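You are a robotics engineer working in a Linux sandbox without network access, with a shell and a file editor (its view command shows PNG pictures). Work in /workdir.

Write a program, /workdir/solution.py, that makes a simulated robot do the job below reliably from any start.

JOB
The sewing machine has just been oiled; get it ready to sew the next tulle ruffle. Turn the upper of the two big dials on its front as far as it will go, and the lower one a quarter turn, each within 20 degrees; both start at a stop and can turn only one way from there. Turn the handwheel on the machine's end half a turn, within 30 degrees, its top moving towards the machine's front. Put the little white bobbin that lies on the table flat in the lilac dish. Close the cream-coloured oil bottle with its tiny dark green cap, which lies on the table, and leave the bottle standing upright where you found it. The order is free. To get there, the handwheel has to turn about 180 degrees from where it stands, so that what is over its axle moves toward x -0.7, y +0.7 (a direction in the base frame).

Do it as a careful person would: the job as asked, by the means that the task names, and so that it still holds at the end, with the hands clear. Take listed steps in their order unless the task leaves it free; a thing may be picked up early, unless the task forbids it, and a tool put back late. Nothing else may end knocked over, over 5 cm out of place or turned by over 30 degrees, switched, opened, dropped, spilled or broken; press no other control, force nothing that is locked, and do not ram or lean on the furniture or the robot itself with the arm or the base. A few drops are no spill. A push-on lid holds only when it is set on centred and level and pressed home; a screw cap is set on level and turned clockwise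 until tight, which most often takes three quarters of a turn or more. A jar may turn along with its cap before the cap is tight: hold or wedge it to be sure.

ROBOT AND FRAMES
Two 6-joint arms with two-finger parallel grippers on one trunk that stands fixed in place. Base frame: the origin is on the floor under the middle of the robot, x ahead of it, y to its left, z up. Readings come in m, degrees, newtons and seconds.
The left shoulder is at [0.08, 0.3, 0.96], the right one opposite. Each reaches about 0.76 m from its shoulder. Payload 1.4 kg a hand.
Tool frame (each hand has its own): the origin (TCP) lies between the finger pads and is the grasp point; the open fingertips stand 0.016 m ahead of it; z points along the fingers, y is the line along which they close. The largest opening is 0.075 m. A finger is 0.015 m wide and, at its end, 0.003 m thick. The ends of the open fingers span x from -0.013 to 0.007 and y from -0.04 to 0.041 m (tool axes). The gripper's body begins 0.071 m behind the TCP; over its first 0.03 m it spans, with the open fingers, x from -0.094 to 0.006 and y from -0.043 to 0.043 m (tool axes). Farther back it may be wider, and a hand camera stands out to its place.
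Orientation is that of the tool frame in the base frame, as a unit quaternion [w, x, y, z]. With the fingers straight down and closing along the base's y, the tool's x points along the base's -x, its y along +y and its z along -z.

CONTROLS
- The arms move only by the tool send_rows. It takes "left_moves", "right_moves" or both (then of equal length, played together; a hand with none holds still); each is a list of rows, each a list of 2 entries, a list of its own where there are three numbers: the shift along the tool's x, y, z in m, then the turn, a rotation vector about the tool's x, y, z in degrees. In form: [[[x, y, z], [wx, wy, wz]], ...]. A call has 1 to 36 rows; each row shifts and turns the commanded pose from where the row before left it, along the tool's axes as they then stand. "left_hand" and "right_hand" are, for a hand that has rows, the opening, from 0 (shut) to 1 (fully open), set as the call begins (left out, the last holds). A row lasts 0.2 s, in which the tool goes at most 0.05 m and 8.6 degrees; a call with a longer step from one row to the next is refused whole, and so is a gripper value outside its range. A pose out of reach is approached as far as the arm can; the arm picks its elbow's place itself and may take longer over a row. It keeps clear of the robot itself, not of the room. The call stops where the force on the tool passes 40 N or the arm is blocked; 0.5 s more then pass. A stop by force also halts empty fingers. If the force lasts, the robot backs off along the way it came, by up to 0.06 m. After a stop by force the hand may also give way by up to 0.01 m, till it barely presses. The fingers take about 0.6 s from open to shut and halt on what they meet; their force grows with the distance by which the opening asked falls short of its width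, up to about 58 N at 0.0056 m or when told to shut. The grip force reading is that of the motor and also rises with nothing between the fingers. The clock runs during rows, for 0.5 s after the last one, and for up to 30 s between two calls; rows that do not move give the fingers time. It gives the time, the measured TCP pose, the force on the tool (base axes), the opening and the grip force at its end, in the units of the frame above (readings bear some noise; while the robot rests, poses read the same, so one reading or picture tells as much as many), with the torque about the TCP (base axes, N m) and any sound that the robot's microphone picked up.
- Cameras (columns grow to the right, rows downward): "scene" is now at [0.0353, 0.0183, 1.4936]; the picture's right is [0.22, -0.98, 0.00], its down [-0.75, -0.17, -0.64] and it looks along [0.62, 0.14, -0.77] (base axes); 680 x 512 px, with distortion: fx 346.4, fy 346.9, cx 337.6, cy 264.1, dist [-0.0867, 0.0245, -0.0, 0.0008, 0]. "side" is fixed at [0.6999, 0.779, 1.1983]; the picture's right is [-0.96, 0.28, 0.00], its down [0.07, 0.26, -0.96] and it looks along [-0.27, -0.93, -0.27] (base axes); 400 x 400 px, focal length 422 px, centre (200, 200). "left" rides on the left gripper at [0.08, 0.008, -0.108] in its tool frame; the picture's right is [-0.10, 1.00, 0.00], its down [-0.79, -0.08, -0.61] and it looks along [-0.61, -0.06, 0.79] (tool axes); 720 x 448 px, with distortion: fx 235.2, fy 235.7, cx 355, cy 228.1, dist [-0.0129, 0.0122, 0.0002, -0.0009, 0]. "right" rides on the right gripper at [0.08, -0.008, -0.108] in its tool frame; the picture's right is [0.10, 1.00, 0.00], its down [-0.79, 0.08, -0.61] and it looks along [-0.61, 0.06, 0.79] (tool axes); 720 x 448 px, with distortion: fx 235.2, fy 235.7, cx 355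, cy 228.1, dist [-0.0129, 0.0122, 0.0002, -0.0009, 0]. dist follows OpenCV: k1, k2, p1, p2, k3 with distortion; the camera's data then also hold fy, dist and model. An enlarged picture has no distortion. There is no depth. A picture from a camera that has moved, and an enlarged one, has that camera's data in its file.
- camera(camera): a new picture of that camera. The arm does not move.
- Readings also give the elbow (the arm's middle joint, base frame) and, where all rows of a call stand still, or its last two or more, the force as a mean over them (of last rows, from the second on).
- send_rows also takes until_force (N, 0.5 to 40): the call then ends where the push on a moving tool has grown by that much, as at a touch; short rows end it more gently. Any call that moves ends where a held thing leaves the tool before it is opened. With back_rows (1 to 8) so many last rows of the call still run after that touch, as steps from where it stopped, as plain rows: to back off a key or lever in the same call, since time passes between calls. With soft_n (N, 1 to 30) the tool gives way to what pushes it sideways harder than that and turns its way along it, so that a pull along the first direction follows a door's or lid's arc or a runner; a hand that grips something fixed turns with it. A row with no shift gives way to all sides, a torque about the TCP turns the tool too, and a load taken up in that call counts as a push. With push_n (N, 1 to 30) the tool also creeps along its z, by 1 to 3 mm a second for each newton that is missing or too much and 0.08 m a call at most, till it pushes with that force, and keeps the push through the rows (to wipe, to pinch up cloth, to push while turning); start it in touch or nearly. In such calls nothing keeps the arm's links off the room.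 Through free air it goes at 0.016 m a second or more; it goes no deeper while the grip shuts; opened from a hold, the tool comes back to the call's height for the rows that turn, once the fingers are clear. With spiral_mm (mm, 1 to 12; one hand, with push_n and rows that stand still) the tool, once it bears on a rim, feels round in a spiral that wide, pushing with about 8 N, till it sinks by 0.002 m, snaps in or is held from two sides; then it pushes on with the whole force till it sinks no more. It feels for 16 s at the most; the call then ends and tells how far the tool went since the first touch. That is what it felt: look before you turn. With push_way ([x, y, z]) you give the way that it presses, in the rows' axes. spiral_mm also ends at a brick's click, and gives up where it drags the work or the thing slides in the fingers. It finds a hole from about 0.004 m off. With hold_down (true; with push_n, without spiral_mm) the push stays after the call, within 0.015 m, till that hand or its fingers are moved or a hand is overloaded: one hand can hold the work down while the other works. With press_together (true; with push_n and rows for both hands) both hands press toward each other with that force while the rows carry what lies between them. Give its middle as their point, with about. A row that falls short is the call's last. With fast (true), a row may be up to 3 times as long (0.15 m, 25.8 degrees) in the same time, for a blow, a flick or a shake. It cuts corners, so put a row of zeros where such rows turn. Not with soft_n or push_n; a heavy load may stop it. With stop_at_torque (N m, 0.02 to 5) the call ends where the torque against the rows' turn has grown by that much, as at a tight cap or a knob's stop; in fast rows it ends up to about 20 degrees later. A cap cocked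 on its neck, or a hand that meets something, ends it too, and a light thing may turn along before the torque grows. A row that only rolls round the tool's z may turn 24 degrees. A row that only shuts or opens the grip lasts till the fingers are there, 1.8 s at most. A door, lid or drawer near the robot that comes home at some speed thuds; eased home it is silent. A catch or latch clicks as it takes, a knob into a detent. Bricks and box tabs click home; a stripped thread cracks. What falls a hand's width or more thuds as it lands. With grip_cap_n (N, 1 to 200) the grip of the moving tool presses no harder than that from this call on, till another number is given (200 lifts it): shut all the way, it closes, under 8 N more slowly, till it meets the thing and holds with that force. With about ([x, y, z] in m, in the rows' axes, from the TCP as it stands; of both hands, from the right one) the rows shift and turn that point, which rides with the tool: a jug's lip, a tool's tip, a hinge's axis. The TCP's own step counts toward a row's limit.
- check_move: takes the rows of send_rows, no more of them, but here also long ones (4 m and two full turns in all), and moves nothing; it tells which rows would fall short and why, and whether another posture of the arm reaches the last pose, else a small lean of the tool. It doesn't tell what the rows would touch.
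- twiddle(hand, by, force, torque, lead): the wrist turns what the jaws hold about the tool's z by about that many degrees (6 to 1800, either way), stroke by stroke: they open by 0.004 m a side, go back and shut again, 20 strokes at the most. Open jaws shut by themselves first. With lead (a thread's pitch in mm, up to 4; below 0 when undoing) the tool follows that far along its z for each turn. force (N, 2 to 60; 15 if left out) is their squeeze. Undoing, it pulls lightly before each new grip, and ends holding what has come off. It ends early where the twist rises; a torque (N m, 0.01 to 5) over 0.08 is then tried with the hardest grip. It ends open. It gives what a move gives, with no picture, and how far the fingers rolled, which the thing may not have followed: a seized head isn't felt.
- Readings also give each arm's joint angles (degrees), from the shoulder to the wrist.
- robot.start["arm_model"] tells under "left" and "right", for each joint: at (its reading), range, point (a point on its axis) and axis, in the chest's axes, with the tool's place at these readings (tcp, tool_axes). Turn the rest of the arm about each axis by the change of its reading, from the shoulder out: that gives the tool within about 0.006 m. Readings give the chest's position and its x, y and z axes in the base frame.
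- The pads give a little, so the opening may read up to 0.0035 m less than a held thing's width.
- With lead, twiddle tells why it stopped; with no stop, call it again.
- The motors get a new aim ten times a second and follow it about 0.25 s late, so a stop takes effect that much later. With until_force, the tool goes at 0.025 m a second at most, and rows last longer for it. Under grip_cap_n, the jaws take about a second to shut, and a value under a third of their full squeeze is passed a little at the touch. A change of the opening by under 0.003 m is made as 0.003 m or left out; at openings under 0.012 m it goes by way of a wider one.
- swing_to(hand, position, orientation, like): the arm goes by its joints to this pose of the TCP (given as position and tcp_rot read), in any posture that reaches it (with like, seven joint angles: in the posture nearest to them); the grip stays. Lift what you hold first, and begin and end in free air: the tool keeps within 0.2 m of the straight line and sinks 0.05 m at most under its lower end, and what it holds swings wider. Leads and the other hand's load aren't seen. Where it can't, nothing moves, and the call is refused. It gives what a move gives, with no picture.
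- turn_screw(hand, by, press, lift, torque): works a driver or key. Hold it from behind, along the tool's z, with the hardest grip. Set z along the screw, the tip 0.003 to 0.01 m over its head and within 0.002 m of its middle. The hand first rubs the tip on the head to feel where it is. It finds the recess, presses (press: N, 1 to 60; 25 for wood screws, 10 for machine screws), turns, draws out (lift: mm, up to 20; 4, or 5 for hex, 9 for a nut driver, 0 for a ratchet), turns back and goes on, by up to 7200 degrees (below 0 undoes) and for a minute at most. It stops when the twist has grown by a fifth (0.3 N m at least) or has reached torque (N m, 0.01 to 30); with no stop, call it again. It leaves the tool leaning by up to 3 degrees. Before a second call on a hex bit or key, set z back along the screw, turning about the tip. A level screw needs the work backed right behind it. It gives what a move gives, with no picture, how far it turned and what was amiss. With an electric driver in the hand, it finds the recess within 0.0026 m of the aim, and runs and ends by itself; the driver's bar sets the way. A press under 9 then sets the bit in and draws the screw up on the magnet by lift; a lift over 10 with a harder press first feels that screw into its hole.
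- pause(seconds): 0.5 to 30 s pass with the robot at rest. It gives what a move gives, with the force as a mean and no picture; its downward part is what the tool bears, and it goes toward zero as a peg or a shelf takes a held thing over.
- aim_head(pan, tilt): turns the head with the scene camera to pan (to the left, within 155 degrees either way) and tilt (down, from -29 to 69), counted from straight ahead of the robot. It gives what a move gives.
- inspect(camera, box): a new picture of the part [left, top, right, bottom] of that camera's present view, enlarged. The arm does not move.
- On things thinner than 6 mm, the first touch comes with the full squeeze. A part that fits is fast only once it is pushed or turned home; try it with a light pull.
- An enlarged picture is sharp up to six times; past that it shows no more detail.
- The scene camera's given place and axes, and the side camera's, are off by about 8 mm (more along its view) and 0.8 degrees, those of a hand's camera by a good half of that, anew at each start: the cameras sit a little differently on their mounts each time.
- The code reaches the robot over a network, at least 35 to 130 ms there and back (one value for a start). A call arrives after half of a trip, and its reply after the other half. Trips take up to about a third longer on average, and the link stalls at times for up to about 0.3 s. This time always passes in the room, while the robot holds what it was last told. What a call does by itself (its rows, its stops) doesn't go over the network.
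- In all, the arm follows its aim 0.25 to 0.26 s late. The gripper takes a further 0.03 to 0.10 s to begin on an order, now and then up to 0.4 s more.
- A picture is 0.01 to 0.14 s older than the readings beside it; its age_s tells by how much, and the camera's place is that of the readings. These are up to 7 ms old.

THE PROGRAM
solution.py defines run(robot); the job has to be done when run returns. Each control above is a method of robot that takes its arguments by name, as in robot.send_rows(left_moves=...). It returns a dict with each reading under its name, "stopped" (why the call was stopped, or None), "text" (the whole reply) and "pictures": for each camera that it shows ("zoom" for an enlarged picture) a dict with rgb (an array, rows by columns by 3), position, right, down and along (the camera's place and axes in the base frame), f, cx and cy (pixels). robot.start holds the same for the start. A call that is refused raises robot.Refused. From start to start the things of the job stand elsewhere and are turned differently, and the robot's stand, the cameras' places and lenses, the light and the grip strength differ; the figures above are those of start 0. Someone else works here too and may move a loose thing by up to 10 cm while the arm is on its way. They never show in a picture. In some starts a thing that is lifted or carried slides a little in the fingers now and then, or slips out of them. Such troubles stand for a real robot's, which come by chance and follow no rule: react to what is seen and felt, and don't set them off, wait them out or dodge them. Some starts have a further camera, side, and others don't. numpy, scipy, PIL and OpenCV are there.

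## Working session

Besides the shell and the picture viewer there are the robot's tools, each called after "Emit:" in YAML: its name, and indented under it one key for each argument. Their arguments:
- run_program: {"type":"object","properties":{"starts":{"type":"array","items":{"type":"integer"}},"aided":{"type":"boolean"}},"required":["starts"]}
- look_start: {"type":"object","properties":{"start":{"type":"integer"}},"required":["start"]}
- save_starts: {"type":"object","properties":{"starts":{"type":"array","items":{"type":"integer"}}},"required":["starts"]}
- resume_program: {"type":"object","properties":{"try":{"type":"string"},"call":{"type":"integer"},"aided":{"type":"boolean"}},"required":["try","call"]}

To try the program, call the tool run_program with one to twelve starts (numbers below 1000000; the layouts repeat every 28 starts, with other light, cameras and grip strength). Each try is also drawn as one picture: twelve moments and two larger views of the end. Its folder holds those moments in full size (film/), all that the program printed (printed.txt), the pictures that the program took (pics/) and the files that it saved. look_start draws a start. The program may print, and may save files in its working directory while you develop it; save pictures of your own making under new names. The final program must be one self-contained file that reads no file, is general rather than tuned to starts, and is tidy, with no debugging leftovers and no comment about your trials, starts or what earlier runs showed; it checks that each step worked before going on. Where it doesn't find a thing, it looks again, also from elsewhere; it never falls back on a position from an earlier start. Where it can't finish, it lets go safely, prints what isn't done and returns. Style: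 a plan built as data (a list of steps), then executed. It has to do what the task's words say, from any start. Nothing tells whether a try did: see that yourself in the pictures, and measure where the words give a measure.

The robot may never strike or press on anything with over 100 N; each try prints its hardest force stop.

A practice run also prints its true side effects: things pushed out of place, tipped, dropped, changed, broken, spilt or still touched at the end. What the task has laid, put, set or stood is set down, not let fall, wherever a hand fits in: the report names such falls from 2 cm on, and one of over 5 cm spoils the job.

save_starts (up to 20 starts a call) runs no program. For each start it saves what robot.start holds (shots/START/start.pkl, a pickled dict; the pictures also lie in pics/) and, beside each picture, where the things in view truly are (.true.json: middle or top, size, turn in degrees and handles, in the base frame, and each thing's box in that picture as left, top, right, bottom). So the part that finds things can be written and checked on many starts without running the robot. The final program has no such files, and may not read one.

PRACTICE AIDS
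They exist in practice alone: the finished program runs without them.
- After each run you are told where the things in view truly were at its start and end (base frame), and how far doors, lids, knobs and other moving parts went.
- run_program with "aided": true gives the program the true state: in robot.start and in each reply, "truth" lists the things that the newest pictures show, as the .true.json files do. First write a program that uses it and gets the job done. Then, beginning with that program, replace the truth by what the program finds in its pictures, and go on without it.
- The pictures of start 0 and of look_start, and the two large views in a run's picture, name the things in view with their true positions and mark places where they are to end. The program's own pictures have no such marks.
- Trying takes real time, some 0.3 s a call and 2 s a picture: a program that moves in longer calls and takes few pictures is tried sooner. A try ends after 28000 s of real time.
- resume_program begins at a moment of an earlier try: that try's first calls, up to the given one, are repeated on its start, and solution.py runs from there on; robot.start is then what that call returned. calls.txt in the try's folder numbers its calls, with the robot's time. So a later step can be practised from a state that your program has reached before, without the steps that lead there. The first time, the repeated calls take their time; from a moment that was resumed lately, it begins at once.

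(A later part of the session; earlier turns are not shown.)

```bash
cd /workdir && cat src/p4_machine.py src/p5_room.py src/p6_bench.py
```

```text
# ---------------------------------------------------------------- the sewing machine

@dataclass
class Frame:
    """A place with its axes. The machine's stands on the floor under the handwheel: front, end, up."""
    origin: np.ndarray
    axes: np.ndarray

    def at(self, local):
        return self.origin + np.asarray(local) @ self.axes.T

    def local(self, points):
        return (points - self.origin) @ self.axes


def lettering(*strokes):
    """Points along pen strokes on the machine's front, given as sideways and upward mm in turn."""
    points = []
    for stroke in strokes:
        corners = np.reshape(stroke, (-1, 2))
        lengths = np.r_[0, np.cumsum(np.linalg.norm(np.diff(corners, axis=0), axis=1))]
        marks = np.linspace(0, lengths[-1], int(lengths[-1]) + 2)
        points.append(np.stack([0 * marks] + [np.interp(marks, lengths, column) for column in corners.T], -1))
    return np.vstack(points) / 1000


@dataclass(eq=False)
class Knob:
    """A turning control in the machine's frame, with the ink on its face at angle zero.

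    The fingers take it across a width, that deep behind its face: by its rib if the width is small, else by its rim.
    """
    name: str
    centre: np.ndarray
    axis: np.ndarray
    width: float
    depth: float
    ink: np.ndarray

    @property
    def ribbed(self):
        return self.width < 0.01

    @property
    def opening(self):
        return 0.02 if self.ribbed else FULL_OPENING

    def marks(self, angle):
        return self.centre + self.ink @ np.swapaxes(turn(self.axis, angle), -1, -2)


FRONT, END = np.eye(3)[:2]
UPPER_DIAL = Knob('upper dial', np.array([0.0867, -0.069, 0.971]), FRONT, 0.058, 0.012, lettering(
    [-1.9, 21.4, 0.5, 22.8, 0.5, 16.6], [-2, 16.6, 2.6, 16.6],
    [17.2, 12.4, 18.5, 12.7, 19.7, 11.8, 20.1, 10.4, 19.4, 9.3, 18, 9.3, 15.5, 10.2, 13.4, 10.3, 15.3, 6.4],
    [15.8, -6.7, 14.5, -7.1, 13.8, -8.6, 14, -10.2, 15.2, -10.7, 16.7, -10.2, 17.2, -11.7, 18.5, -12.2,
     19.8, -11.2, 20.1, -9.8, 19.4, -8.9],
    [-2.5, -17.8, 2.7, -17.8, -0.8, -22.7, -1.1, -16.1]))
LOWER_DIAL = Knob('lower dial', np.array([0.0892, -0.066, 0.873]), FRONT, 0.007, 0.004, lettering(
    [0, 20, 0, 28.5], [16.7, 2.8, 19.6, -3, 22.7, 2.9, 25.6, -3, 28.5, 2.8],
    [-2.5, -20, -2.5, -21.5, 3.3, -22.8, -2.5, -24, -2.5, -28.4]))
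HANDWHEEL = Knob('handwheel', np.array([0.0, 0.03, 0.964]), END, 0.074, 0.021, grid([0], [-0.0007], np.linspace(0.019, 0.029, 9)))
DIALS = UPPER_DIAL, LOWER_DIAL
WHEEL_RIM = Shape('handwheel', (WHITE,), ((0.0361, -0.029), (0.037, -0.0124), (0.0321, -0.0049), (0.0151, -0.0011)), ())
LABELS = np.vstack([
    [0.0671, -0.069, 1.005] + lettering(
        [-7.6, 8.3, -7.6, 5.3, -5.6, 5.3], [-2.4, 8.2, -4.5, 8.2, -4.5, 5.3, -2.3, 5.3],
        [-1.2, 5.2, -1.2, 8.2, 1.2, 5.2, 1.2, 8.2], [5, 8, 2.7, 7.8, 2.7, 5.7, 5.2, 5.5], [6.2, 8.2, 8.8, 8.2],
        [7.5, 8.2, 7.5, 5.2], [9.9, 8.3, 9.9, 5.2], [12.3, 8.3, 12.3, 5.2], [1.3, 3.2, 3.6, 3.2, 2.4, 1.2]),
    [0.0671, -0.066, 0.92] + lettering(
        [-4.2, 6.6, -6.6, 6.5, -4.1, 4.2, -6.7, 3.8], [-3.1, 6.8, -0.2, 6.8], [-1.7, 6.8, -1.7, 3.4],
        [0.9, 7, 0.9, 3.4], [2, 6.8, 4.9, 6.8], [3.5, 6.8, 3.5, 3.4], [8.8, 6.4, 6, 6.4, 6, 4, 8.8, 4],
        [10.2, 7, 10.2, 3.4], [13, 7, 13, 3.4], [2, 1.8, 4.4, 1.8, 3.2, -0.3])])
PANEL = np.array([0.08, -0.068, 0.93])
SWITCH = np.array([0.044, 0.005, 0.861])
FRONT_HEADING = 135.0


def match_patches(view, patches, origins, axes):
    """How well all patches of a model, each a colour with points, match at each of some origins."""
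    scores = np.ones(len(origins))
    for likeness, points in patches:
        alive = scores > 0.02
        scores[alive] *= view.sample(likeness, origins[alive, None] + points @ axes.T).mean(1)
    return scores


def search_machine(view):
    """The machine's rough frame, from its white end face with the black switch, and the match."""
    black, white = BLACK.likeness(view), WHITE.likeness(view)
    patches = [(black, SWITCH + grid([-0.003, 0.003], [0], [-0.008, 0.008])),
               (white, SWITCH + grid([-0.018, 0.018], [-0.004], [-0.025, 0.0, 0.025])),
               (white, grid([-0.04, 0.0, 0.04], [0.0], [0.835, 0.9, 1.0])),
               (white, grid([0.067], [-0.02, -0.1, -0.2, -0.3], [0.985])),
               (WOOD.likeness(view), grid([0.02, 0.04], [0.02, 0.035], [TABLE]))]
    switches = view.at_height(np.argwhere(black * blur(white, 0.015 / view.pixel_size(WORKSPACE)) > 0.2)[:, ::-1], SWITCH[2])
    switches = switches[np.linalg.norm(switches[:, :2], axis=1) < 1.1]
    best, frame = 0.0, None
    for heading in FRONT_HEADING + np.arange(-12, 13, 4):
        axes = turn(UP, heading)
        scores = match_patches(view, patches, switches - axes @ SWITCH, axes) * (1 - abs(heading - FRONT_HEADING) / 100)
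        if len(scores) and scores.max() > best:
            best, frame = scores.max(), Frame(switches[scores.argmax()] - axes @ SWITCH, axes)
    return frame, best


def search_sprays(view, machine):
    """Frames of the spray bottles beside the machine, from their white heads; x is the way they spray."""
    white = blur(WHITE.likeness(view), 0.002 / view.pixel_size(WORKSPACE))
    patches = [(white, grid([-0.03, -0.01, 0.01, 0.02], [0], [0.965, 0.983])),
               (white, grid([0.035], [0], [0.967, 0.98])), (white, grid([-0.036], [0], [0.95, 0.965])),
               (white, grid([-0.013], [0], [0.94, 0.92, 0.9, 0.88])),
               (1 - white, grid([-0.05], [0], [0.95, 0.965, 0.98])), (1 - white, grid([0.047], [0], [0.965, 0.98])),
               (1 - white, grid([-0.036], [0], [0.997])), (1 - white, grid([-0.04], [0], [0.93])),
               (1 - white / 2, grid([-0.025, 0.0, 0.025], [0], [0.997])),
               (1 - white, grid([0.04, 0.05], [0], [0.94, 0.95]))]
    origins = machine.at(grid(np.arange(-0.25, 0.3, 0.002), np.arange(0.06, 0.45, 0.002), [0.0]))
    headings = np.arange(0, 360, 10)
    scores = np.array([match_patches(view, patches, origins, turn(UP, heading)) for heading in headings])
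    found = []
    while scores.max() > 0.45:
        k, best = np.unravel_index(scores.argmax(), scores.shape)
        found.append(Frame(origins[best], turn(UP, headings[k])))
        scores[:, np.linalg.norm(origins - origins[best], axis=1) < 0.055] = 0
    return found


def inkiness(view, near):
    """For each pixel, how much darker it is than the light ground around it, if it is part of a thin line."""
    pixel = 1000 * view.pixel_size(near)
    red = blur(view.rgb[..., 0], max(0.6, 0.15 / pixel))
    brush = cv2.getStructuringElement(cv2.MORPH_ELLIPSE, (int(3.5 / pixel) | 1,) * 2)
    paper = cv2.morphologyEx(red, cv2.MORPH_CLOSE, brush)
    return (1 - red / (paper + 1)) * (paper > 0.3 * np.percentile(red, 90))


def read_knob(view, machine, knob, slack=0.0005):
    """A knob's angle from the ink on it, and by what share that beats any quite different angle."""
    centre, angles = machine.at(knob.centre), np.arange(360.0)
    ink = blur(np.clip(inkiness(view, centre) - 0.06, 0, 0.25), slack / view.pixel_size(centre))
    matches = view.sample(ink, machine.at(knob.marks(angles))).mean(1)
    angle = angles[matches.argmax()]
    return angle, 1 - (matches[np.abs(wrap(angles - angle)) > 25].max() + 0.002) / (matches.max() + 0.002)


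def fit_panel(view, machine, reach):
    """Fit the print around the dials: the machine's frame, the dials' angles and each part's match."""
    middle = machine.at(PANEL)
    pixel, ink = 1000 * view.pixel_size(middle), inkiness(view, middle)
    ink = ink > np.clip(0.45 * np.percentile(ink, 99.7), 0.15, 0.25)
    outside, inside = (ndimage.distance_transform_edt(mask) * pixel for mask in (~ink, ink))
    distance = blur(outside + np.maximum(0.4 - inside, 0), 0.25 / pixel)
    nearness = np.exp(-outside ** 2 / 4.5)
    steps, angles = np.arange(-reach, reach + 1e-6, 0.0015), np.arange(0, 360, 8)
    shifts = grid(steps, steps, [-0.6 * reach, 0, 0.6 * reach]) @ view.towards(middle)

    def inked(local):
        return view.sample(nearness, machine.at(local) + shifts.reshape(-1, *[1] * (local.ndim - 1), 3)).mean(-1)

    scores = inked(LABELS[::3]) - 0.5 * inked(LABELS[::3] + 0.009 * UP)
    best = np.argsort(-scores)[:300]
    shifts, scores, turns = shifts[best], scores[best], []
    for dial in DIALS:
        matches = inked(dial.marks(angles)[:, ::2])
        scores += matches.max(1) - np.median(matches, 1)
        turns.append(angles[matches.argmax(1)])

    def frame(x):
        axes = rotation_matrix(x[3:6]) @ machine.axes
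        return Frame(middle + x[:3] / 1000 - axes @ PANEL, axes)

    def misses(x):
        parts = [LABELS] + [dial.marks(angle) for dial, angle in zip(DIALS, x[6:])]
        return [view.sample(distance, frame(x).at(part), 5.0) for part in parts]

    x = np.r_[1000 * shifts[scores.argmax()], 0, 0, 0, np.array(turns)[:, scores.argmax()]]
    for slack in (1.5, 0.6, 0.6):
        x = minimise(lambda x: np.r_[np.concatenate(misses(x)), x[:3] / 15, x[3:6] / 4], x, slack)
        x[6:] = [read_knob(view, frame(x), dial, slack / 1000)[0] for dial in DIALS]
    return frame(x), x[6:], np.array([np.mean(part < 1.0) for part in misses(x)])


# ---------------------------------------------------------------- keeping clear

BASE = Frame(np.zeros(3), np.eye(3))
PARKED = {'left': np.array([-50.0, -35, 145, -20, 90, 0]), 'right': np.array([-10.0, -35, 145, -20, 90, 0])}
FINGER_BALLS = np.array([
    (0.002, 0.012, 0.004), (0.002, 0.0, 0.004), (-0.008, 0.0, 0.004), (0.001, -0.015, 0.006), (-0.02, -0.015, 0.006),
    (0.0, -0.035, 0.009), (-0.02, -0.035, 0.009), (-0.04, -0.035, 0.009), (-0.005, -0.058, 0.013),
    (-0.03, -0.058, 0.013), (-0.055, -0.058, 0.013), (-0.085, -0.062, 0.01)])
HAND_BALLS = np.array(
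    [(x, y, -0.085, 0.018) for x in (-0.01, -0.044, -0.078) for y in (-0.028, 0.028)]
    + [(-0.044, 0.0, z, 0.033) for z in (-0.11, -0.14, -0.17)]
    + [(x, 0.0, -0.122, 0.01) for x in (0.01, 0.035, 0.06)])


@dataclass
class Block:
    """A box in a frame, with its edges along z rounded."""
    frame: Frame
    low: tuple
    high: tuple
    rounding: float = 0.0

    def distance(self, points):
        local = self.frame.local(points)
        beyond = np.maximum(self.low - local, local - self.high)
        flat = beyond[..., :2] + self.rounding
        sideways = np.linalg.norm(np.maximum(flat, 0), axis=-1) + np.minimum(flat.max(-1), 0) - self.rounding
        return (np.hypot(np.maximum(sideways, 0), np.maximum(beyond[..., 2], 0))
                + np.minimum(np.maximum(sideways, beyond[..., 2]), 0))


class Heap:
    """The black cloth in front of the machine, taken to rise from its edge towards its middle."""

    def __init__(self, view, machine):
        self.corner, self.pitch = np.array([0.0, -0.3]), 0.005
        points = grid(*(start + self.pitch * np.arange(220) for start in self.corner), [TABLE + 0.01]).reshape(220, 220, 3)
        front, end, _ = np.moveaxis(machine.local(points), -1, 0)
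        black = (blur(view.sample(BLACK.likeness(view), points), 1.5) > 0.4) & (front > 0.1) & (end < 0.05) & (points[..., 0] > 0.2)
        labels, _ = ndimage.label(ndimage.binary_fill_holes(ndimage.binary_closing(black, iterations=3)))
        cloth = labels == np.bincount(labels.ravel(), minlength=2)[1:].argmax() + 1
        self.inside = self.pitch * (ndimage.distance_transform_edt(cloth) - ndimage.distance_transform_edt(~cloth))

    def distance(self, points):
        cells = np.moveaxis((points[..., :2] - self.corner) / self.pitch, -1, 0)
        inside = ndimage.map_coordinates(self.inside, cells, order=1, mode='nearest')
        above = points[..., 2] - TABLE - np.clip(0.015 + 0.6 * inside, 0.015, 0.105)
        return np.where(inside > 0, above, np.hypot(inside, np.maximum(above, 0)))


def post(foot, radius, height, axes=np.eye(3)):
    return Block(Frame(foot, axes), (-radius, -radius, 0), (radius, radius, height), radius)


def machine_blocks(machine):
    def knob(control, radius, depth, proud):
        axis = machine.axes @ control.axis
        axes = np.stack([UP, np.cross(axis, UP), axis], 1)
        return [post(machine.at(control.centre) - depth * axis, radius, depth + proud, axes)]

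    return {'machine': [Block(machine, (-0.06, -0.38, TABLE), (0.067, 0.0, 1.022), 0.01),
                        Block(machine, (-0.07, -0.38, TABLE), (0.09, 0.003, 0.828), 0.01),
                        Block(machine, (-0.045, -0.38, 1.0), (0.045, -0.01, 1.04)),
                        Block(machine, (-0.045, -0.2, 1.0), (-0.01, -0.085, 1.1)),
                        Block(machine, (0.035, 0.0, 0.845), (0.053, 0.009, 0.877))],
            UPPER_DIAL.name: knob(UPPER_DIAL, 0.029, 0.02, 0.005),
            LOWER_DIAL.name: knob(LOWER_DIAL, 0.037, 0.022, 0.005),
            HANDWHEEL.name: knob(HANDWHEEL, 0.037, 0.03, 0.0)}


def spray_blocks(frame):
    return [Block(frame, (-0.04, -0.04, TABLE), (0.014, 0.04, 0.89), 0.026),
            Block(frame, (-0.033, -0.028, 0.89), (0.007, 0.028, 0.93), 0.019),
            Block(frame, (-0.043, -0.014, 0.92), (0.042, 0.014, 0.982), 0.005)]


def body_balls(arm, joints, width):
    """Centres and radii of balls that cover the fingers (first), the hand and the forearm."""
    x, z, radius = np.repeat(FINGER_BALLS, 2, 0).T
    fingers = np.stack([x, np.tile([-1, 1], len(FINGER_BALLS)) * (width / 2 + radius), z, radius], -1)
    hand = np.vstack([fingers, HAND_BALLS, np.r_[arm.mount.position + [0.007, 0, -0.01], 0.021]])
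    point, axes, pivots, spindles = arm.chain(joints)
    outward = np.sign(np.sum(spindles[..., 4, :] * (pivots[..., 4, :] - pivots[..., 5, :]), -1, keepdims=True))
    forearm = [pivots[..., 3, :] + share * (pivots[..., 2, :] - pivots[..., 3, :]) for share in (0, 0.25, 0.5, 0.75, 1)]
    links = np.stack([pivots[..., 4, :] + 0.025 * outward * spindles[..., 4, :]] + forearm, -2)
    centres = point[..., None, :] + hand[:, :3] @ np.swapaxes(axes, -1, -2)
    return np.concatenate([centres, links], -2), np.r_[hand[:, 3], 0.04, [0.045] * 5]


class Room:
    """What the arms must keep clear of, by name, and ways around it."""

    def __init__(self):
        self.blocks = {'table': [Block(BASE, (0.1, -0.6, 0.0), (1.5, 1.5, TABLE))]}
        self.robot = [Block(BASE, (-0.3, -0.43, 0.0), (0.163, 0.43, 0.863)),
                      post(np.array([0.085, 0.3, 0.0]), 0.04, 1.03), post(np.array([0.085, -0.3, 0.0]), 0.04, 1.03)]

    def distance(self, points, skip=()):
        return np.min([block.distance(points) for name, blocks in self.blocks.items() if name not in skip
                       for block in blocks], 0)

    def clearance(self, arm, joints, width=None, touch=()):
        """The gap to the nearest obstacle in each posture; the fingers' ends may meet those in touch."""
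        width = arm.width if width is None else width
        centres, radii = body_balls(arm, joints, width)
        gaps = np.concatenate([self.distance(centres[..., :16, :], touch), self.distance(centres[..., 16:, :])], -1)
        as_read = body_balls(arm, joints - arm.offset, width)[0] - arm.shift
        return (np.min([gaps] + [block.distance(as_read) for block in self.robot], 0) - radii).min(-1)

    def way_out(self, arm, joints):
        """Postures in which an arm gets ever more room, from a given one on."""
        steps = grid(*[[-1, 0, 1]] * 6)
        steps = 3 * unit(steps[np.isin(np.abs(steps).sum(1), (1, 2))])
        way, gap = [joints], self.clearance(arm, joints)
        while gap < 0.045 and len(way) < 13:
            options = way[-1] + steps
            gaps = self.clearance(arm, options) - ~arm.allowed(options, slack=10)
            way.append(options[gaps.argmax()])
            gap = gaps.max()
        return way[:0:-2]

    def route(self, arm, goal, margin=0.025):
        """Postures to pass through on the shortest clear way to a goal, the goal included."""
        ends = np.array([arm.joints, goal])
        points, axes = arm.forward(ends)
        end_gaps = self.clearance(arm, ends)
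        nodes = [ends, [PARKED[arm.side]]]
        for end, point, facing in zip(ends, points, axes):
            ways = grid([0, 0.04, 0.1, 0.18], [0, 0.04, 0.1, 0.2])[1:] @ [-facing[:, 2], UP]
            joints, reached = arm.inverse(point + ways, facing, end)
            nodes += [joints[reached], *self.way_out(arm, end)]
        nodes = np.vstack(nodes)
        nodes = np.vstack([nodes, [nodes[0] + share * (nodes[1] - nodes[0]) + lift
                                   for share in (0.3, 0.7) for lift in ([0, -20, 0, 0, 0, 0], [0, -30, 20, 0, 0, 0])]])

        def clear(a, b):
            path = np.linspace(a, b, int(np.abs(a - b).max() / 1.5) + 3)
            away = np.linalg.norm(arm.forward(path)[0][:, None] - points, axis=-1)
            needed = np.minimum((end_gaps - 0.003 + 0.08 * away).min(1), margin)
            return np.all(self.clearance(arm, path) >= needed)

        queue, settled = [(0.0, 0.0, [0])], set()
        while queue:
            _, cost, way = heapq.heappop(queue)
            if way[-1] in settled or len(way) > 1 and not clear(nodes[way[-2]], nodes[way[-1]]):
                continue
            if way[-1] == 1:
                return nodes[way[1:]]
            settled.add(way[-1])
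            for k in set(range(len(nodes))) - settled:
                further = cost + 10 + np.linalg.norm(nodes[k] - nodes[way[-1]])
                heapq.heappush(queue, (further + np.linalg.norm(nodes[k] - goal), further, way + [k]))
        if margin > 0.01:
            return self.route(arm, goal, 0.005)
        raise Trouble(f'the {arm.side} arm has no clear way')

    def travel(self, arm, goal, speed=0.2):
        arm.anchor()
        for joints in self.route(arm, goal):
            arm.follow(joints, speed)


# ---------------------------------------------------------------- the workbench

HEAD_POSES = [(5, 58), (15, 52), (-8, 52)]
TILES = grid([0.6, 0.3], [-0.12, 0.14, 0.38], [TABLE])
WOOD_VIEWS = {'left': [((0.42, 0.15, 0.95), -20, 60), ((0.36, 0.25, 0.95), 0, 60), ((0.46, 0.1, 0.97), -40, 70)],
              'right': [((0.42, 0.08, 0.95), 40, 60), ((0.36, 0.15, 0.95), 60, 60), ((0.46, 0.0, 0.97), 20, 70)]}
LOOKOUTS = {'left': [((0.3, 0.2, 0.92), 60, 100), ((0.3, 0.25, 0.95), -10, 85), ((0.52, 0.05, 0.95), -45, 65),
                     ((0.4, -0.05, 0.97), -60, 70)],
            'right': [((0.32, 0.0, 0.95), 50, 80), ((0.58, -0.12, 0.95), 15, 55), ((0.45, -0.2, 0.97), 10, 70)]}


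class Bench:
    """The robot and what it has seen and done. The head camera's view of the table is the common frame."""

    def __init__(self, robot):
        self.robot, self.room = robot, Room()
        self.arms = [Arm(robot, side) for side in PARKED]
        self.wide = self.reference = self.machine = None
        self.places, self.calibrations, self.pinches = {}, {}, defaultdict(list)
        self.first_angles, self.angles, self.stopped = {}, {}, set()
        self.cap_holds = False

    def glance(self, point=None, span=None):
        """A picture from the head, enlarged around a point if one is given."""
        if point is None:
            return View.of(self.robot.camera(camera='scene')['pictures']['scene'])
        view = View.of(self.robot.inspect(camera='scene', box=self.wide.box_around(point, span))['pictures']['zoom'])
        if self.reference:
            view.wood = self.reference.wood
        return view

    def park(self):
        """Fold the arms away, and return them to their calibration on the table."""
        for arm in self.arms:
            if np.abs(arm.joints - PARKED[arm.side]).max() > 10:
                self.room.travel(arm, PARKED[arm.side])
            arm.offset, arm.shift = self.calibrations.get(arm, (np.zeros(6), np.zeros(3)))

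    def reachable(self, arm, points, axes, margin=0.015, width=None, touch=()):
        """Postures for an array of poses, and which of them are reached and clear."""
        joints, reached = arm.inverse(points, axes)
        return joints, reached & (self.room.clearance(arm, joints, width, touch) > margin)

    def visit(self, arm, points, axes):
        """Go to the first of some poses that is reached and clear."""
        joints, usable = self.reachable(arm, points, axes)
        if not usable.any():
            raise Trouble(f'the {arm.side} arm has no room to work')
        self.room.travel(arm, joints.reshape(-1, 6)[usable.argmax()])

    def tour(self, arm, stations):
        """Take a hand to each of some stations that it can get to, and yield there."""
        for point, heading, dip in stations:
            with suppress(Trouble):
                self.visit(arm, point + np.array([[0.0], [0.04]]) * UP, pointing(heading, dip))
                yield

    def register(self, arm):
        """Calibrate an arm on the table's grain."""
        for _ in self.tour(arm, WOOD_VIEWS[arm.side]):
            view = arm.look()
            fitted = register(view, self.reference)
            if fitted:
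                arm.calibrate(view, fitted)
                self.calibrations[arm] = arm.offset, arm.shift
                break
        log('register', arm.side, arm.offset.round(1), mm(arm.shift))
        self.park()

    def note(self, shape, foot):
        self.places[shape] = foot
        self.room.blocks[shape.name] = [post(foot, radius, height) for (radius, _), (_, height)
                                        in zip(shape.profile, shape.profile[1:])]

    def spot(self, shape, view, look):
        """Search a view for a thing on the table, confirm it in a closer picture and note its place."""
        foot, score = search(view, shape)
        if score < 0.15:
            return False
        close = look(foot + shape.middle * UP, 0.04 + 3 * max(shape.radius, shape.middle))
        foot, _, match = trace(close, shape, foot, np.diag([0.01, 0.01, 0.0]))
        log('spot', shape.name, foot, score, match, keep_view(shape.name, close, foot=foot, axis=UP))
        if match < 0.45:
            return False
        self.note(shape, foot)
        return True

    def spot_from_head(self, shape):
        areas = [(self.places[shape], 0.35)] if shape in self.places else []
        areas += [(WORKSPACE, 0.6)] + [(tile, 0.36) for tile in TILES]
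        return any(self.spot(shape, self.glance(*area), self.glance) for area in areas)

    def find(self, shape):
        """The place of a thing on the table, as the head sees it or else one of the hands."""
        if self.spot_from_head(shape):
            return self.places[shape]
        for arm in self.arms:
            found = any(self.spot(shape, arm.look(), arm.look) for _ in self.tour(arm, LOOKOUTS[arm.side]))
            self.park()
            if found:
                return self.places[shape]
        raise Trouble(f'the {shape.name} is nowhere to be seen')

    def spot_machine(self, rough):
        """Fit the print on the machine's front near a rough frame, and note where the machine stands."""
        view = self.glance(rough.at([0.05, -0.03, 0.92]), 0.24)
        fitted, _, matches = fit_panel(view, rough, 0.012)
        log('machine', matches)
        if matches.min() < 0.6:
            return False
        axes = turn(UP, np.degrees(np.arctan2(fitted.axes[1, 0], fitted.axes[0, 0])))
        self.machine = Frame(view.at_height(view.project(fitted.at(PANEL)), PANEL[2]) - axes @ PANEL, axes)
        self.room.blocks.update(machine_blocks(self.machine))
        return True

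    def find_machine(self, view):
        if self.machine and self.spot_machine(self.machine):
            return True
        rough, score = search_machine(view)
        return score > 0.1 and self.spot_machine(rough)

    def look_around(self):
        """Bring the obstacles up to date, and calibrate any arm that still needs it."""
        view = self.glance()
        self.find_machine(view)
        self.room.blocks['sprays'] = [block for frame in search_sprays(view, self.machine) for block in spray_blocks(frame)]
        for shape in SAUCER, DISH, BOTTLE:
            if shape not in self.places or contrast(view, shape, self.places[shape]) < 0.3:
                self.spot(shape, view, self.glance)
        for arm in self.arms:
            if arm not in self.calibrations:
                self.register(arm)


def clear_view(bench):
    """Fold both arms out of the head's view and measure where the hand cameras sit."""
    for arm in bench.arms:
        arm.anchor()
        arm.slide(arm.point + 0.08 * UP, speed=0.2)
        for roll in (0, 40, -40):
            arm.follow(PARKED[arm.side] + [0, 0, 0, 0, 0, roll])
            error = fingertip_error(arm.look(arm.point + arm.axes @ FINGERTIP, 0.11), arm.point, arm.axes, arm.width)
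            log('mount', error)
            if error is not None:
                arm.mount_error = error
                break


def survey(bench):
    """Measure the machine and the cloth before it."""
    for pan, tilt in HEAD_POSES:
        bench.robot.aim_head(pan=pan, tilt=tilt)
        bench.wide = bench.glance()
        if bench.find_machine(bench.wide):
            bench.reference = bench.glance(WORKSPACE, 0.55)
            bench.room.blocks['cloth'] = [Heap(bench.wide, bench.machine)]
            return
    raise Trouble('the sewing machine is not recognised')
```

```bash
cd /workdir && cat src/p7_knobs.py src/p8_things.py src/p9_plan.py src/x_util.py
```

```text
# ---------------------------------------------------------------- turning the knobs

STANDOFF = 0.035
SCALE_END = 180
PANEL_VIEWS = [(0.075, -45, 22), (0.09, -38, 15), (0.08, -32, 28)]


def grasps(machine, knob, cant, lean, spin):
    """Tool poses on a knob, canted towards one finger, leaning about the line between both and spun about its axle."""
    axis = machine.axes @ knob.axis
    square, pad = np.stack([UP, np.cross(UP, axis), -axis], 1), FINGERTIP / (1 if knob.ribbed else 2)
    tilted = turn([1, 0, 0], cant) @ turn([0, 1, 0], lean)
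    axes = turn(axis, spin) @ square @ tilted
    sinks = knob.depth - np.abs(tilted[..., 2, :]) @ (FINGERTIP - pad + [0.007, knob.width / 2, 0])
    return machine.at(knob.centre) - sinks[..., None] * axis - axes @ pad, axes


def plan_stroke(bench, arm, knob, wanted):
    """The best single stroke towards a wanted turn: its worth, its degrees and the tool's poses along it.

    A rim can be taken anywhere and from the side. A rib is taken nearly square on, but lets the lean drift.
    """
    if knob.ribbed:
        options = grid([0, -4, 4, -8, 8, -11, 11], np.arange(-25, 26, 5), [0, -0.25, 0.25, -0.5, 0.5], [0, 180])
    else:
        options = grid([0], np.arange(-70, 71, 10), [0], np.arange(0, 360, 5))
    cant, lean, drift, first = options.T[..., None]
    turns = np.arange(0, min(abs(wanted), 100) + 5, 5)
    leans = np.clip(lean + drift * turns, lean.min(), lean.max())
    angle, way = bench.angles.get(knob, 0.0), np.sign(wanted)
    settings = np.stack(np.broadcast_arrays(cant, 5 * np.round(leans / 5), angle + (first + way * turns) % 360), -1)
    distinct, index = np.unique(settings.reshape(-1, 3), axis=0, return_inverse=True)
    points, axes = grasps(bench.machine, knob, *distinct.T)
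    free = bench.reachable(arm, points, axes, 0.007, knob.opening, (knob.name, 'machine'))[1]
    free &= bench.reachable(arm, points - STANDOFF * axes[..., 2], axes, 0.007, knob.opening, (knob.name,))[1]
    lengths = np.minimum(5 * np.cumprod(free[index.reshape(leans.shape)], 1).sum(1) - 5, abs(wanted))
    strains = options[:, :3] ** 2 @ [0.4, 0.025 if knob.ribbed else 0.005, 40]
    worths = np.where(lengths > 0, lengths + 100 - strains, 0)
    best = worths.argmax()
    path = np.linspace(0, lengths[best], len(turns))
    return worths[best], way * lengths[best], grasps(
        bench.machine, knob, cant[best], np.interp(path, turns, leans[best]), angle + first[best] + way * path)


def sight_panel(bench, arm):
    """Calibrate an arm on the print around the dials."""
    machine = bench.machine
    for _ in bench.tour(arm, [(machine.at(PANEL + [back, 0, 0]), heading, dip) for back, heading, dip in PANEL_VIEWS]):
        for reach in (0.025, 0.008, 0.008):
            view = arm.look(machine.at(PANEL), 0.2)
            seen, _, matches = fit_panel(view, machine, reach)
            rotation = machine.axes @ seen.axes.T
            shift = machine.origin + rotation @ (view.position - seen.origin) - view.position
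            log('panel', matches.round(2), mm(shift), rotation_vector(rotation).round(1), arm.offset.round(1), mm(arm.shift))
            if matches.min() < 0.6:
                break
            arm.calibrate(view, view.moved(shift, rotation))
            if np.linalg.norm(shift) < 0.004:
                return
    raise Trouble(f'the {arm.side} camera does not recognise the print around the dials')


def trace_wheel(view, machine, reach):
    """How far from its expected place a view shows the handwheel, or None if its outline is not recognised."""
    centre, axis = machine.at(HANDWHEEL.centre), machine.axes @ HANDWHEEL.axis
    seen, _, match = trace(view, WHEEL_RIM, centre, reach * view.towards(centre), axis, 2)
    log('wheel', mm((seen - centre) @ machine.axes), match, keep_view('wheel', view, seen=seen, axis=axis))
    return seen - centre if match > 0.35 else None


def sight_wheel(bench, arm):
    """Calibrate an arm on the handwheel's outline."""
    view = arm.look(bench.machine.at(HANDWHEEL.centre - 0.015 * HANDWHEEL.axis), 0.13)
    shift = trace_wheel(view, bench.machine, 0.025)
    if shift is None:
        raise Trouble('the outline of the handwheel is not recognised')
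    arm.calibrate(view, view.moved(-shift, np.eye(3)))


def face_knob(bench, knob, degrees):
    """Bring a hand that can turn a knob before it, and calibrate it there."""
    for arm in sorted(bench.arms, key=lambda arm: -plan_stroke(bench, arm, knob, degrees)[0]):
        try:
            arm.grip(FULL_OPENING)
            if knob in DIALS:
                sight_panel(bench, arm)
            else:
                axes = np.array([pointing(heading, dip) for heading in (15, 0, 30, -15, -30) for dip in (20, 35)])
                bench.visit(arm, bench.machine.at(knob.centre) - np.array([[[0.09]], [[0.12]]]) * axes[..., 2], axes)
                sight_wheel(bench, arm)
            if plan_stroke(bench, arm, knob, degrees)[0]:
                return arm
        except Trouble as trouble:
            print(f'{knob.name}: {trouble}')
        bench.park()
    raise Trouble(f'no hand can take the {knob.name}')


def read_angle(machine, knob, look):
    """A knob's angle in a new picture, or None if the ink on it is not recognised."""
    if knob is HANDWHEEL:
        view = look(machine.at(knob.centre - 0.01 * knob.axis), 0.12)
        shift = trace_wheel(view, machine, 0.02)
        if shift is None:
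            return None
        angle, margin = read_knob(view, Frame(machine.origin + shift, machine.axes), knob, 0.001)
        log('read', knob.name, angle, margin, keep_view('read', view))
        return angle if margin > 0.3 else None
    _, angles, matches = fit_panel(look(machine.at(PANEL), 0.22), machine, 0.005)
    log('read', angles, matches)
    return angles[DIALS.index(knob)] if min(matches[0], matches[1 + DIALS.index(knob)]) > 0.6 else None


def measure_knob(bench, knob):
    """How far a knob has been turned, as the head sees it or else a hand."""
    angle = read_angle(bench.machine, knob, bench.glance)
    if angle is None:
        angle = read_angle(bench.machine, knob, face_knob(bench, knob, 30).look)
        bench.park()
    if angle is None:
        raise Trouble(f'the {knob.name} cannot be read')
    expected = bench.angles.get(knob, 0.0)
    bench.angles[knob] = expected + wrap(angle - expected)
    return bench.angles[knob] - bench.first_angles.setdefault(knob, bench.angles[knob])


def stroke(bench, arm, knob, degrees, points, axes):
    """Take hold of a knob, turn it through some poses and let go; returns whether the turn went through."""
    point, facing = points[0], axes[0]
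    arm.grip(knob.opening)
    bench.room.travel(arm, arm.inverse(point - STANDOFF * facing[:, 2], facing)[0])
    if knob is HANDWHEEL:
        sight_wheel(bench, arm)
    arm.slide(point - 0.7 * STANDOFF * facing[:, 2], facing, 0.04)
    log(' before', mm(arm.settle(point - 0.7 * STANDOFF * facing[:, 2], 0.0015, 4) @ facing))
    try:
        for beyond in (0.0, 0.003, 0.006, 0.009):
            arm.slide(point + beyond * facing[:, 2], facing, 0.03)
            log(' in', mm((arm.point - point) @ facing), arm.read('wrist_force'))
            if not knob.ribbed or (arm.point - point) @ facing[:, 2] < beyond - 0.0035:
                break
        arm.grip(0, 25)
        log(' grip', arm.width, mm((arm.point - point) @ facing), arm.read('wrist_force'))
        if abs(arm.width - knob.width) > 0.004:
            raise Trouble(f'the fingers have missed the {knob.name}')
        path = arm.trail(points + arm.point - point + 0.001 * knob.ribbed * facing[:, 2], arm.axes @ facing.T @ axes)
        bench.angles[knob] += degrees
        with suppress(Stopped):
            arm.follow(path, 0.1, **({'stop_at_torque': 0.4} if knob in DIALS else {}))
            return True
        return False
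    finally:
        log(' turned', degrees, rotation_vector(arm.axes @ facing.T) @ bench.machine.axes @ knob.axis, arm.width, mm((arm.point - points[-1]) @ arm.axes), arm.read('wrist_force'))
        log(' text', arm.reading['stopped'], arm.reading['text'][:160].replace('\n', ' '))
        arm.grip(knob.opening)
        arm.anchor()
        arm.slide(arm.point - STANDOFF * arm.axes[:, 2])


def turn_knob(bench, knob, degrees, tolerance=6):
    """Turn a knob, stroke by stroke, till it stands at some degrees from where it was found."""
    goal = bench.first_angles[knob] + degrees
    arm = face_knob(bench, knob, goal - bench.angles[knob])
    while abs(goal - bench.angles[knob]) > tolerance / 2:
        worth, part, poses = plan_stroke(bench, arm, knob, goal - bench.angles[knob])
        log(knob.name, arm.side, worth, part, (bench.machine.axes @ knob.axis) @ poses[1][0], (bench.machine.axes @ knob.axis) @ poses[1][-1])
        if not worth:
            raise Trouble(f'the {arm.side} hand cannot take the {knob.name} as it stands')
        if not stroke(bench, arm, knob, part, *poses):
            return


def is_turned(bench, knob, degrees, tolerance):
    return abs(measure_knob(bench, knob) - degrees) <= tolerance


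def turn_to_stop(bench, dial):
    """Turn a dial a little past the end of its scale, or past where it stands, so that it meets its stop."""
    turn_knob(bench, dial, max(SCALE_END, bench.angles[dial] - bench.first_angles[dial]) + 14)


def is_at_stop(bench, dial):
    """Whether a dial shows the end of its scale and has stayed behind the hand that would turn it farther."""
    asked = bench.angles.get(dial, 0.0)
    turned = measure_knob(bench, dial)
    if turned < SCALE_END - 8:
        bench.stopped.discard(dial)
    elif asked - bench.angles[dial] > 7:
        bench.stopped.add(dial)
    return dial in bench.stopped


# ---------------------------------------------------------------- carrying small things

HOVER = 0.07
SEATS = {DISH: 0.004, BOTTLE: 0.1255}
DIPS = {BOBBIN: (90, 80, 100, 70, 110, 120, 55), CAP: (45, 50, 55, 60, 70, 80, 35)}


@dataclass
class Pinch:
    """A way to take or leave a thing: the tool's axes, the step back from it, and how good that is."""
    arm: Arm
    dip: float
    axes: np.ndarray
    back: np.ndarray
    worth: float


def pinch_point(axes, foot):
    """Where the tool stands when the fingers' ends are around an upright thing, level with its foot."""
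    level = np.maximum(-axes[..., 2, 0], 0)
    tip = FINGERTIP + (0.005 * level - 0.001)[..., None] * [1, 0, 0]
    return foot - apply(axes, tip) + ((0.007 - tip[..., 0]) * level)[..., None] * UP


def opening_for(shape):
    return 2 * shape.radius + 0.014


def plan_pinch(bench, arm, dip, shape, foot, ground, hover=HOVER, slants=(0.0,), tried=()):
    """The roomiest heading for pinching a thing that stands on some ground, in full view of the hand camera."""
    axes = turn(UP, np.arange(-120, 121, 5)) @ pointing(0, dip)
    backs = hover * unit([(1 - slant) * UP - slant * axes[:, :, 2] for slant in slants])
    points = pinch_point(axes, foot + 0.002 * UP) + np.linspace(0, 1, 4)[:, None, None, None] * backs
    joints, reached = arm.inverse(points, axes)
    touch = (shape.name, ground, 'table')
    gaps = bench.room.clearance(arm, joints, opening_for(shape), touch).min(0)
    sights = np.linspace(foot + 0.002 * UP, points + axes @ arm.mount.position, 12)
    usable = reached.all(0) & (bench.room.distance(sights, touch).min((0, 1)) > 0.004)
    strain = np.sum((joints[0, ..., 3:] - [0, 90, 0]) ** 2, -1) / 5e6 + 0.002 * ~arm.allowed(joints, -6).all(0)
    worth = np.where(usable, np.minimum(gaps, 0.025) - strain - 0.003 * np.array(slants)[:, None], -1)
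    for pinch in tried:
        worth[(worth > 0) & (pinch.arm is arm) & (np.sum(axes * pinch.axes, (1, 2)) > 2.7)] *= 0.6
    best = np.unravel_index(worth.argmax(), worth.shape)
    return Pinch(arm, dip, axes[best[1]], backs[best], worth[best])


def plan_leave(bench, arm, dip, shape, holder):
    """The pinch for setting a thing onto its seat, with the fingers' backs kept off the holder's rim."""
    return plan_pinch(bench, arm, min(dip, 100), shape, bench.places[holder] + SEATS[holder] * UP, holder.name, 0.05)


def plan_carry(bench, shape, holder):
    """The best pinch for picking a thing up that can also set it into its holder; those tried before count less."""
    plans = []
    for dip in DIPS[shape]:
        for arm in bench.arms:
            take = plan_pinch(bench, arm, dip, shape, bench.places[shape], 'table', slants=(0.0, 0.5, 1.0),
                              tried=bench.pinches[shape])
            leave = plan_leave(bench, arm, dip, shape, holder)
            plans.append(replace(take, worth=min(take.worth, leave.worth) + 0.05 * (take.worth + leave.worth)))
        best = max(plans, key=lambda plan: plan.worth)
        if best.worth > 0.018:
            break
    if best.worth < -0.003:
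        raise Trouble(f'no hand has room to take the {shape.name}')
    bench.pinches[shape].append(best)
    return best


def hover_at(bench, pinch, point):
    joints, _ = pinch.arm.inverse(point + pinch.back, pinch.axes)
    bench.room.travel(pinch.arm, joints)


def sight(arm, shape, foot, reach, **options):
    """Where a standing thing is, as measured by a hand camera within reach of where it is expected."""
    top = shape.profile[-1][1]
    focus = foot + max(top - 0.03, top / 2) * UP
    view = arm.look(focus, 2 * reach + 3.5 * shape.radius)
    freedom = view.towards(focus) * [[reach], [reach], [0.015]]
    seen, axis, match = trace(view, shape, foot, freedom, tilt=2 * (shape is BOTTLE), **options)
    log('  fit', shape.name, mm(seen + SEATS.get(shape, 0.0) * (axis - UP) - foot), match, keep_view(shape.name, view, foot=seen, axis=axis))
    if match < 0.38:
        raise Trouble(f'the {shape.name} is not where it was')
    return seen + SEATS.get(shape, 0.0) * (axis - UP)


def close_in(pinch, shape, foot, rise):
    """Bring the open fingers around a thing, some way above its foot, measuring it on the way; returns its foot."""
    arm, axes = pinch.arm, pinch.axes
    foot = sight(arm, shape, foot, 0.025)
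    above = (shape.profile[-1][1] + 0.004) * UP
    arm.slide(pinch_point(axes, foot) + above + 0.1 * pinch.back, axes, 0.05)
    foot = sight(arm, shape, foot, 0.012)
    arm.settle(pinch_point(axes, foot) + above, 0.0015)
    arm.slide(pinch_point(axes, foot) + rise * UP, axes, 0.02)
    log(' low', mm(arm.point - pinch_point(axes, foot) - rise * UP))
    miss = arm.settle(pinch_point(axes, foot) + rise * UP, 0.0015)
    log(' settled', mm(miss), arm.read('wrist_force'))
    if np.linalg.norm(miss) > 0.005:
        arm.slide(arm.point + pinch.back)
        raise Trouble(f'the fingers do not get around the {shape.name}')
    return sight(arm, shape, foot, 0.008)


class Load:
    """A thing in the fingers, with its foot and its axis in the tool's axes."""

    def __init__(self, arm, shape, foot):
        self.arm, self.shape = arm, shape
        self.foot, self.axis = ((foot - arm.point) @ arm.axes) * [1, 0, 1], UP @ arm.axes

    @property
    def held(self):
        return 1.1 * self.shape.radius < self.arm.width < 2.2 * self.shape.radius

    def check(self):
        if not self.held:
            raise Trouble(f'the {self.shape.name} is not in the fingers')

    def remeasure(self):
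        """Look whether the thing has slid in the fingers."""
        self.check()
        point, axes = self.arm.point, self.arm.axes
        foot, axis = point + axes @ self.foot, axes @ self.axis
        view = self.arm.look(foot + self.shape.middle * axis, 0.05)
        seen, _, match = trace(view, self.shape, foot, view.towards(foot) * [[0.003], [0.008], [0.0003]], axis)
        log(' held', mm(self.foot), mm((seen - point) @ axes), self.arm.width, match, keep_view(self.shape.name, view, foot=seen, axis=axis))
        if match > 0.3:
            self.foot = (seen - point) @ axes

    def tool_point(self, foot, axes):
        """Where the tool stands when the thing rests on a place, on its lower edge if it is tilted."""
        return foot - axes @ self.foot + self.shape.radius * np.linalg.norm((axes @ self.axis)[:2]) * UP

    def release(self, back):
        self.arm.grip(opening_for(self.shape) - 0.004)
        self.arm.slide(self.arm.point + back, speed=0.05)


def approach(bench, load, dip, holder):
    """Carry a load to above its holder, following that if it has been moved; returns the pinch and the holder's foot."""
    for _ in range(3):
        pinch = plan_leave(bench, load.arm, dip, load.shape, holder)
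        if pinch.worth < -0.005:
            break
        hover_at(bench, pinch, load.tool_point(bench.places[holder] + SEATS[holder] * UP, pinch.axes))
        load.check()
        with suppress(Trouble):
            return pinch, sight(load.arm, holder, bench.places[holder], 0.025)
        if not bench.spot_from_head(holder):
            break
    raise Trouble(f'the {holder.name} is out of sight or out of reach')


def set_into(bench, load, dip, holder):
    """Lower a load onto its seat in a holder and let go."""
    arm, height = load.arm, SEATS[holder] * UP
    pinch, foot = approach(bench, load, dip, holder)
    for _ in range(3):
        arm.slide(load.tool_point(foot + height + 0.022 * UP, pinch.axes), pinch.axes, 0.04)
        load.remeasure()
        foot = sight(arm, holder, foot, 0.012)
        log(' over', mm(arm.settle(load.tool_point(foot + height + 0.016 * UP, pinch.axes))), truth_now(arm, *CN))
        arm.slide(load.tool_point(foot + height, pinch.axes), pinch.axes, 0.015)
        arm.grip(0)
        load.remeasure()
        foot = sight(arm, holder, foot, 0.012, hidden=lambda points: points[:, 2] > foot[2] + 0.12)
        miss = arm.point - load.tool_point(foot + height, arm.axes)
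        log(' down', mm(miss), arm.read('wrist_force'), truth_now(arm, *CN))
        if np.linalg.norm(miss[:2]) < 0.006 and miss[2] < 0.005:
            return load.release(pinch.back)
    raise Trouble(f'the {load.shape.name} does not go down onto the {holder.name}')


def carry(bench, shape, holder):
    """Pick a thing up from the table and set it into a holder, or else put it back."""
    bench.find(holder)
    bench.find(shape)
    pinch = plan_carry(bench, shape, holder)
    arm = pinch.arm
    log('carry', shape.name, arm.side, pinch.dip, pinch.worth, pinch.axes[:, 0], pinch.back)
    arm.grip(opening_for(shape))
    hover_at(bench, pinch, pinch_point(pinch.axes, bench.places[shape]))
    foot = close_in(pinch, shape, bench.places[shape], 0.002)
    arm.grip(0, 12)
    load = Load(arm, shape, foot)
    del bench.room.blocks[shape.name]
    try:
        arm.slide(arm.point + pinch.back)
        load.check()
        set_into(bench, load, pinch.dip, holder)
    finally:
        if load.held:
            arm.slide(arm.point + 0.03 * UP)
            hover_at(bench, pinch, load.tool_point(foot, pinch.axes))
            arm.slide(load.tool_point(foot, pinch.axes), pinch.axes, 0.03)
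            load.release(pinch.back)


def is_seated(bench, shape, holder):
    """Whether the head sees a thing sitting upright on its seat in a holder."""
    seat = bench.find(holder) + SEATS[holder] * UP
    view = bench.glance(seat + shape.middle * UP, 0.09)
    foot, _, match = trace(view, shape, seat, np.diag([1, 1, 0]) * (0.016 if holder is DISH else 0.004))
    log('seated', shape.name, mm(foot - seat), match, keep_view(shape.name, view, foot=foot, axis=UP))
    return match > 0.5


def press_cap(bench):
    """Take the cap from above, press it home, and see that it lifts the bottle with it."""
    seat = bench.places[BOTTLE] + SEATS[BOTTLE] * UP
    pinches = [plan_pinch(bench, arm, dip, CAP, seat + 0.004 * UP, BOTTLE.name, 0.028)
               for arm in bench.arms for dip in (90, 85, 80, 75, 70)]
    pinch = max(pinches, key=lambda pinch: min(pinch.worth, 0.012) + pinch.dip / 2000 + pinch.worth / 10)
    if pinch.worth < 0.002:
        raise Trouble('no hand can get above the bottle')
    arm = pinch.arm
    log('press', arm.side, pinch.dip, pinch.worth, pinch.axes[:, 0])
    arm.grip(opening_for(CAP))
    hover_at(bench, pinch, pinch_point(pinch.axes, seat + 0.004 * UP))
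    foot = close_in(pinch, CAP, seat, 0.006)
    arm.grip(0, 30)
    load, rest = Load(arm, CAP, foot), arm.point
    try:
        load.check()
        for force in (8, 16, 24, 30, 15, 0):
            joints = arm.trail([np.r_[rest[:2], arm.point[2]]], [pinch.axes])[0]
            arm.steer([arm.bearing(joints, -force * UP, FINGERTIP)], 0.03)
            log(' push', force, mm(arm.point - rest), arm.read('wrist_force'), arm.width)
        heights = []
        for lift in (0.0, 0.009):
            arm.slide(rest + lift * UP, pinch.axes, 0.02)
            arm.settle(rest + lift * UP, 0.002)
            bottle = sight(arm, BOTTLE, foot + (lift / 2 - SEATS[BOTTLE]) * UP, 0.012,
                           hidden=lambda points: points[:, 2] > foot[2] - 0.004)
            heights.append([arm.point[2], bottle[2]])
            log(' lift', mm(arm.point - rest), bottle, truth_now(arm, *CN))
        hand, bottle = np.diff(heights, axis=0)[0]
        bench.cap_holds = bottle > 0.6 * hand > 0.003
    finally:
        arm.slide(rest, pinch.axes, 0.015)
        log(' back', mm(arm.settle(rest - 0.001 * UP, 0.002, 3)))
        load.release(0.7 * pinch.back)


def close_bottle(bench):
    if not is_seated(bench, CAP, BOTTLE):
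        carry(bench, CAP, BOTTLE)
        bench.park()
    press_cap(bench)


def is_closed(bench):
    return bench.cap_holds and is_seated(bench, CAP, BOTTLE)


# ---------------------------------------------------------------- the plan

@dataclass(frozen=True)
class Step:
    what: str
    act: object
    is_done: object
    arguments: tuple = ()


PLAN = [
    Step('turn the upper dial as far as it will go', turn_to_stop, is_at_stop, (UPPER_DIAL,)),
    Step('turn the lower dial a quarter turn', turn_knob, is_turned, (LOWER_DIAL, 90, 8)),
    Step('turn the handwheel half a turn', turn_knob, is_turned, (HANDWHEEL, 180, 14)),
    Step('lay the bobbin in the dish', carry, is_seated, (BOBBIN, DISH)),
    Step('close the oil bottle', close_bottle, is_closed),
]


def work_at(bench, step, attempts):
    """Act until a step is seen to be done; returns whether it is."""
    for attempt in range(attempts + 1):
        try:
            bench.park()
            bench.look_around()
            if step.is_done(bench, *step.arguments):
                return True
            if attempt < attempts:
                step.act(bench, *step.arguments)
        except (Trouble, bench.robot.Refused) as trouble:
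            print(f'{step.what}: {trouble}')
    return False


def run(robot):
    bench = Bench(robot)
    left_to_do = PLAN
    try:
        clear_view(bench)
        survey(bench)
        for attempts in (4, 2):
            left_to_do = [step for step in PLAN if not work_at(bench, step, attempts)]
    except (Trouble, robot.Refused) as trouble:
        print(trouble)
    for step in left_to_do:
        print(f'Not done: {step.what}.')
np.set_printoptions(precision=4,suppress=True,linewidth=200)
KN=('stitch length dial','stitch pattern dial','handwheel','starch spray bottle')
def truth_now(A,*names):
    if 'truth' not in A.robot.start: return ''
    T=A.robot.camera(camera='scene').get('truth',[])
    return [t['now'] if 'now' in t else (t['centre'],t['yaw'],t['tilt']) for n in names for t in T if t['name']==n and 'top' not in t]
import pickle
_D={}
def keep(k,v,A=None,**kw):
    _D[k]=dict(view={a:getattr(v,a) for a in View.__dataclass_fields__},**kw)
    if A: _D[k].update(point=A.point,axes=A.axes,width=A.width,joints=A.joints,offset=A.offset,mount_error=A.mount_error)
    pickle.dump(_D,open('data.pkl','wb'));return v
def mm(x): return (np.asarray(x)*1000).round(1)
CN=('oil bottle cap','machine oil bottle')
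_LOG=[];_cmd=Arm.command
def _logged(self,aims,opening=None,**o):
    a0,m0=self.aim.copy(),self.motors
    try: _cmd(self,aims,opening,**o)
    finally:
        _LOG.append((self.side,a0,m0,np.array(aims),self.motors,self.read('wrist_force')));pickle.dump(_LOG,open('log.pkl','wb'))
        extra={k:v for k,v in self.reading.items() if 'sound' in k.lower() and v}
        if extra or 'click' in self.reading['text'] or 'thud' in self.reading['text'] or 'crack' in self.reading['text']: log('SOUND',extra,[l for l in self.reading['text'].split('\n') if any(w in l for w in('click','thud','crack','sound'))])
Arm.command=_logged
def revive(robot,s):
    import types
    st=pickle.load(open(f'/workdir/shots/{s}/start.pkl','rb'));b=Bench(types.SimpleNamespace(start=st));b.robot=robot
    for A in b.arms: A.robot,A.reading=robot,robot.start;A.anchor()
    return b
def log(*a): print(*[np.round(x,3 if isinstance(x,float) else 4) if isinstance(x,(float,np.ndarray,np.floating)) else x for x in a])
def keep_view(k,v,A=None,**kw):
    k='%02d_%s'%(len(_D),k.replace(' ','_'));_D[k]=dict(view={a:getattr(v,a) for a in View.__dataclass_fields__},**kw)
    pickle.dump({k:_D[k]},open(k+'.pkl','wb'));_D[k]=None;return k
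import builtins,atexit
_F=open('log.txt','w')
def print(*a,**k): builtins.print(*a,**k);builtins.print(*a,file=_F,flush=True)
def log(*a): builtins.print(*[np.round(x,3 if isinstance(x,float) else 4) if isinstance(x,(float,np.ndarray,np.floating)) else x for x in a],file=_F,flush=True)
```

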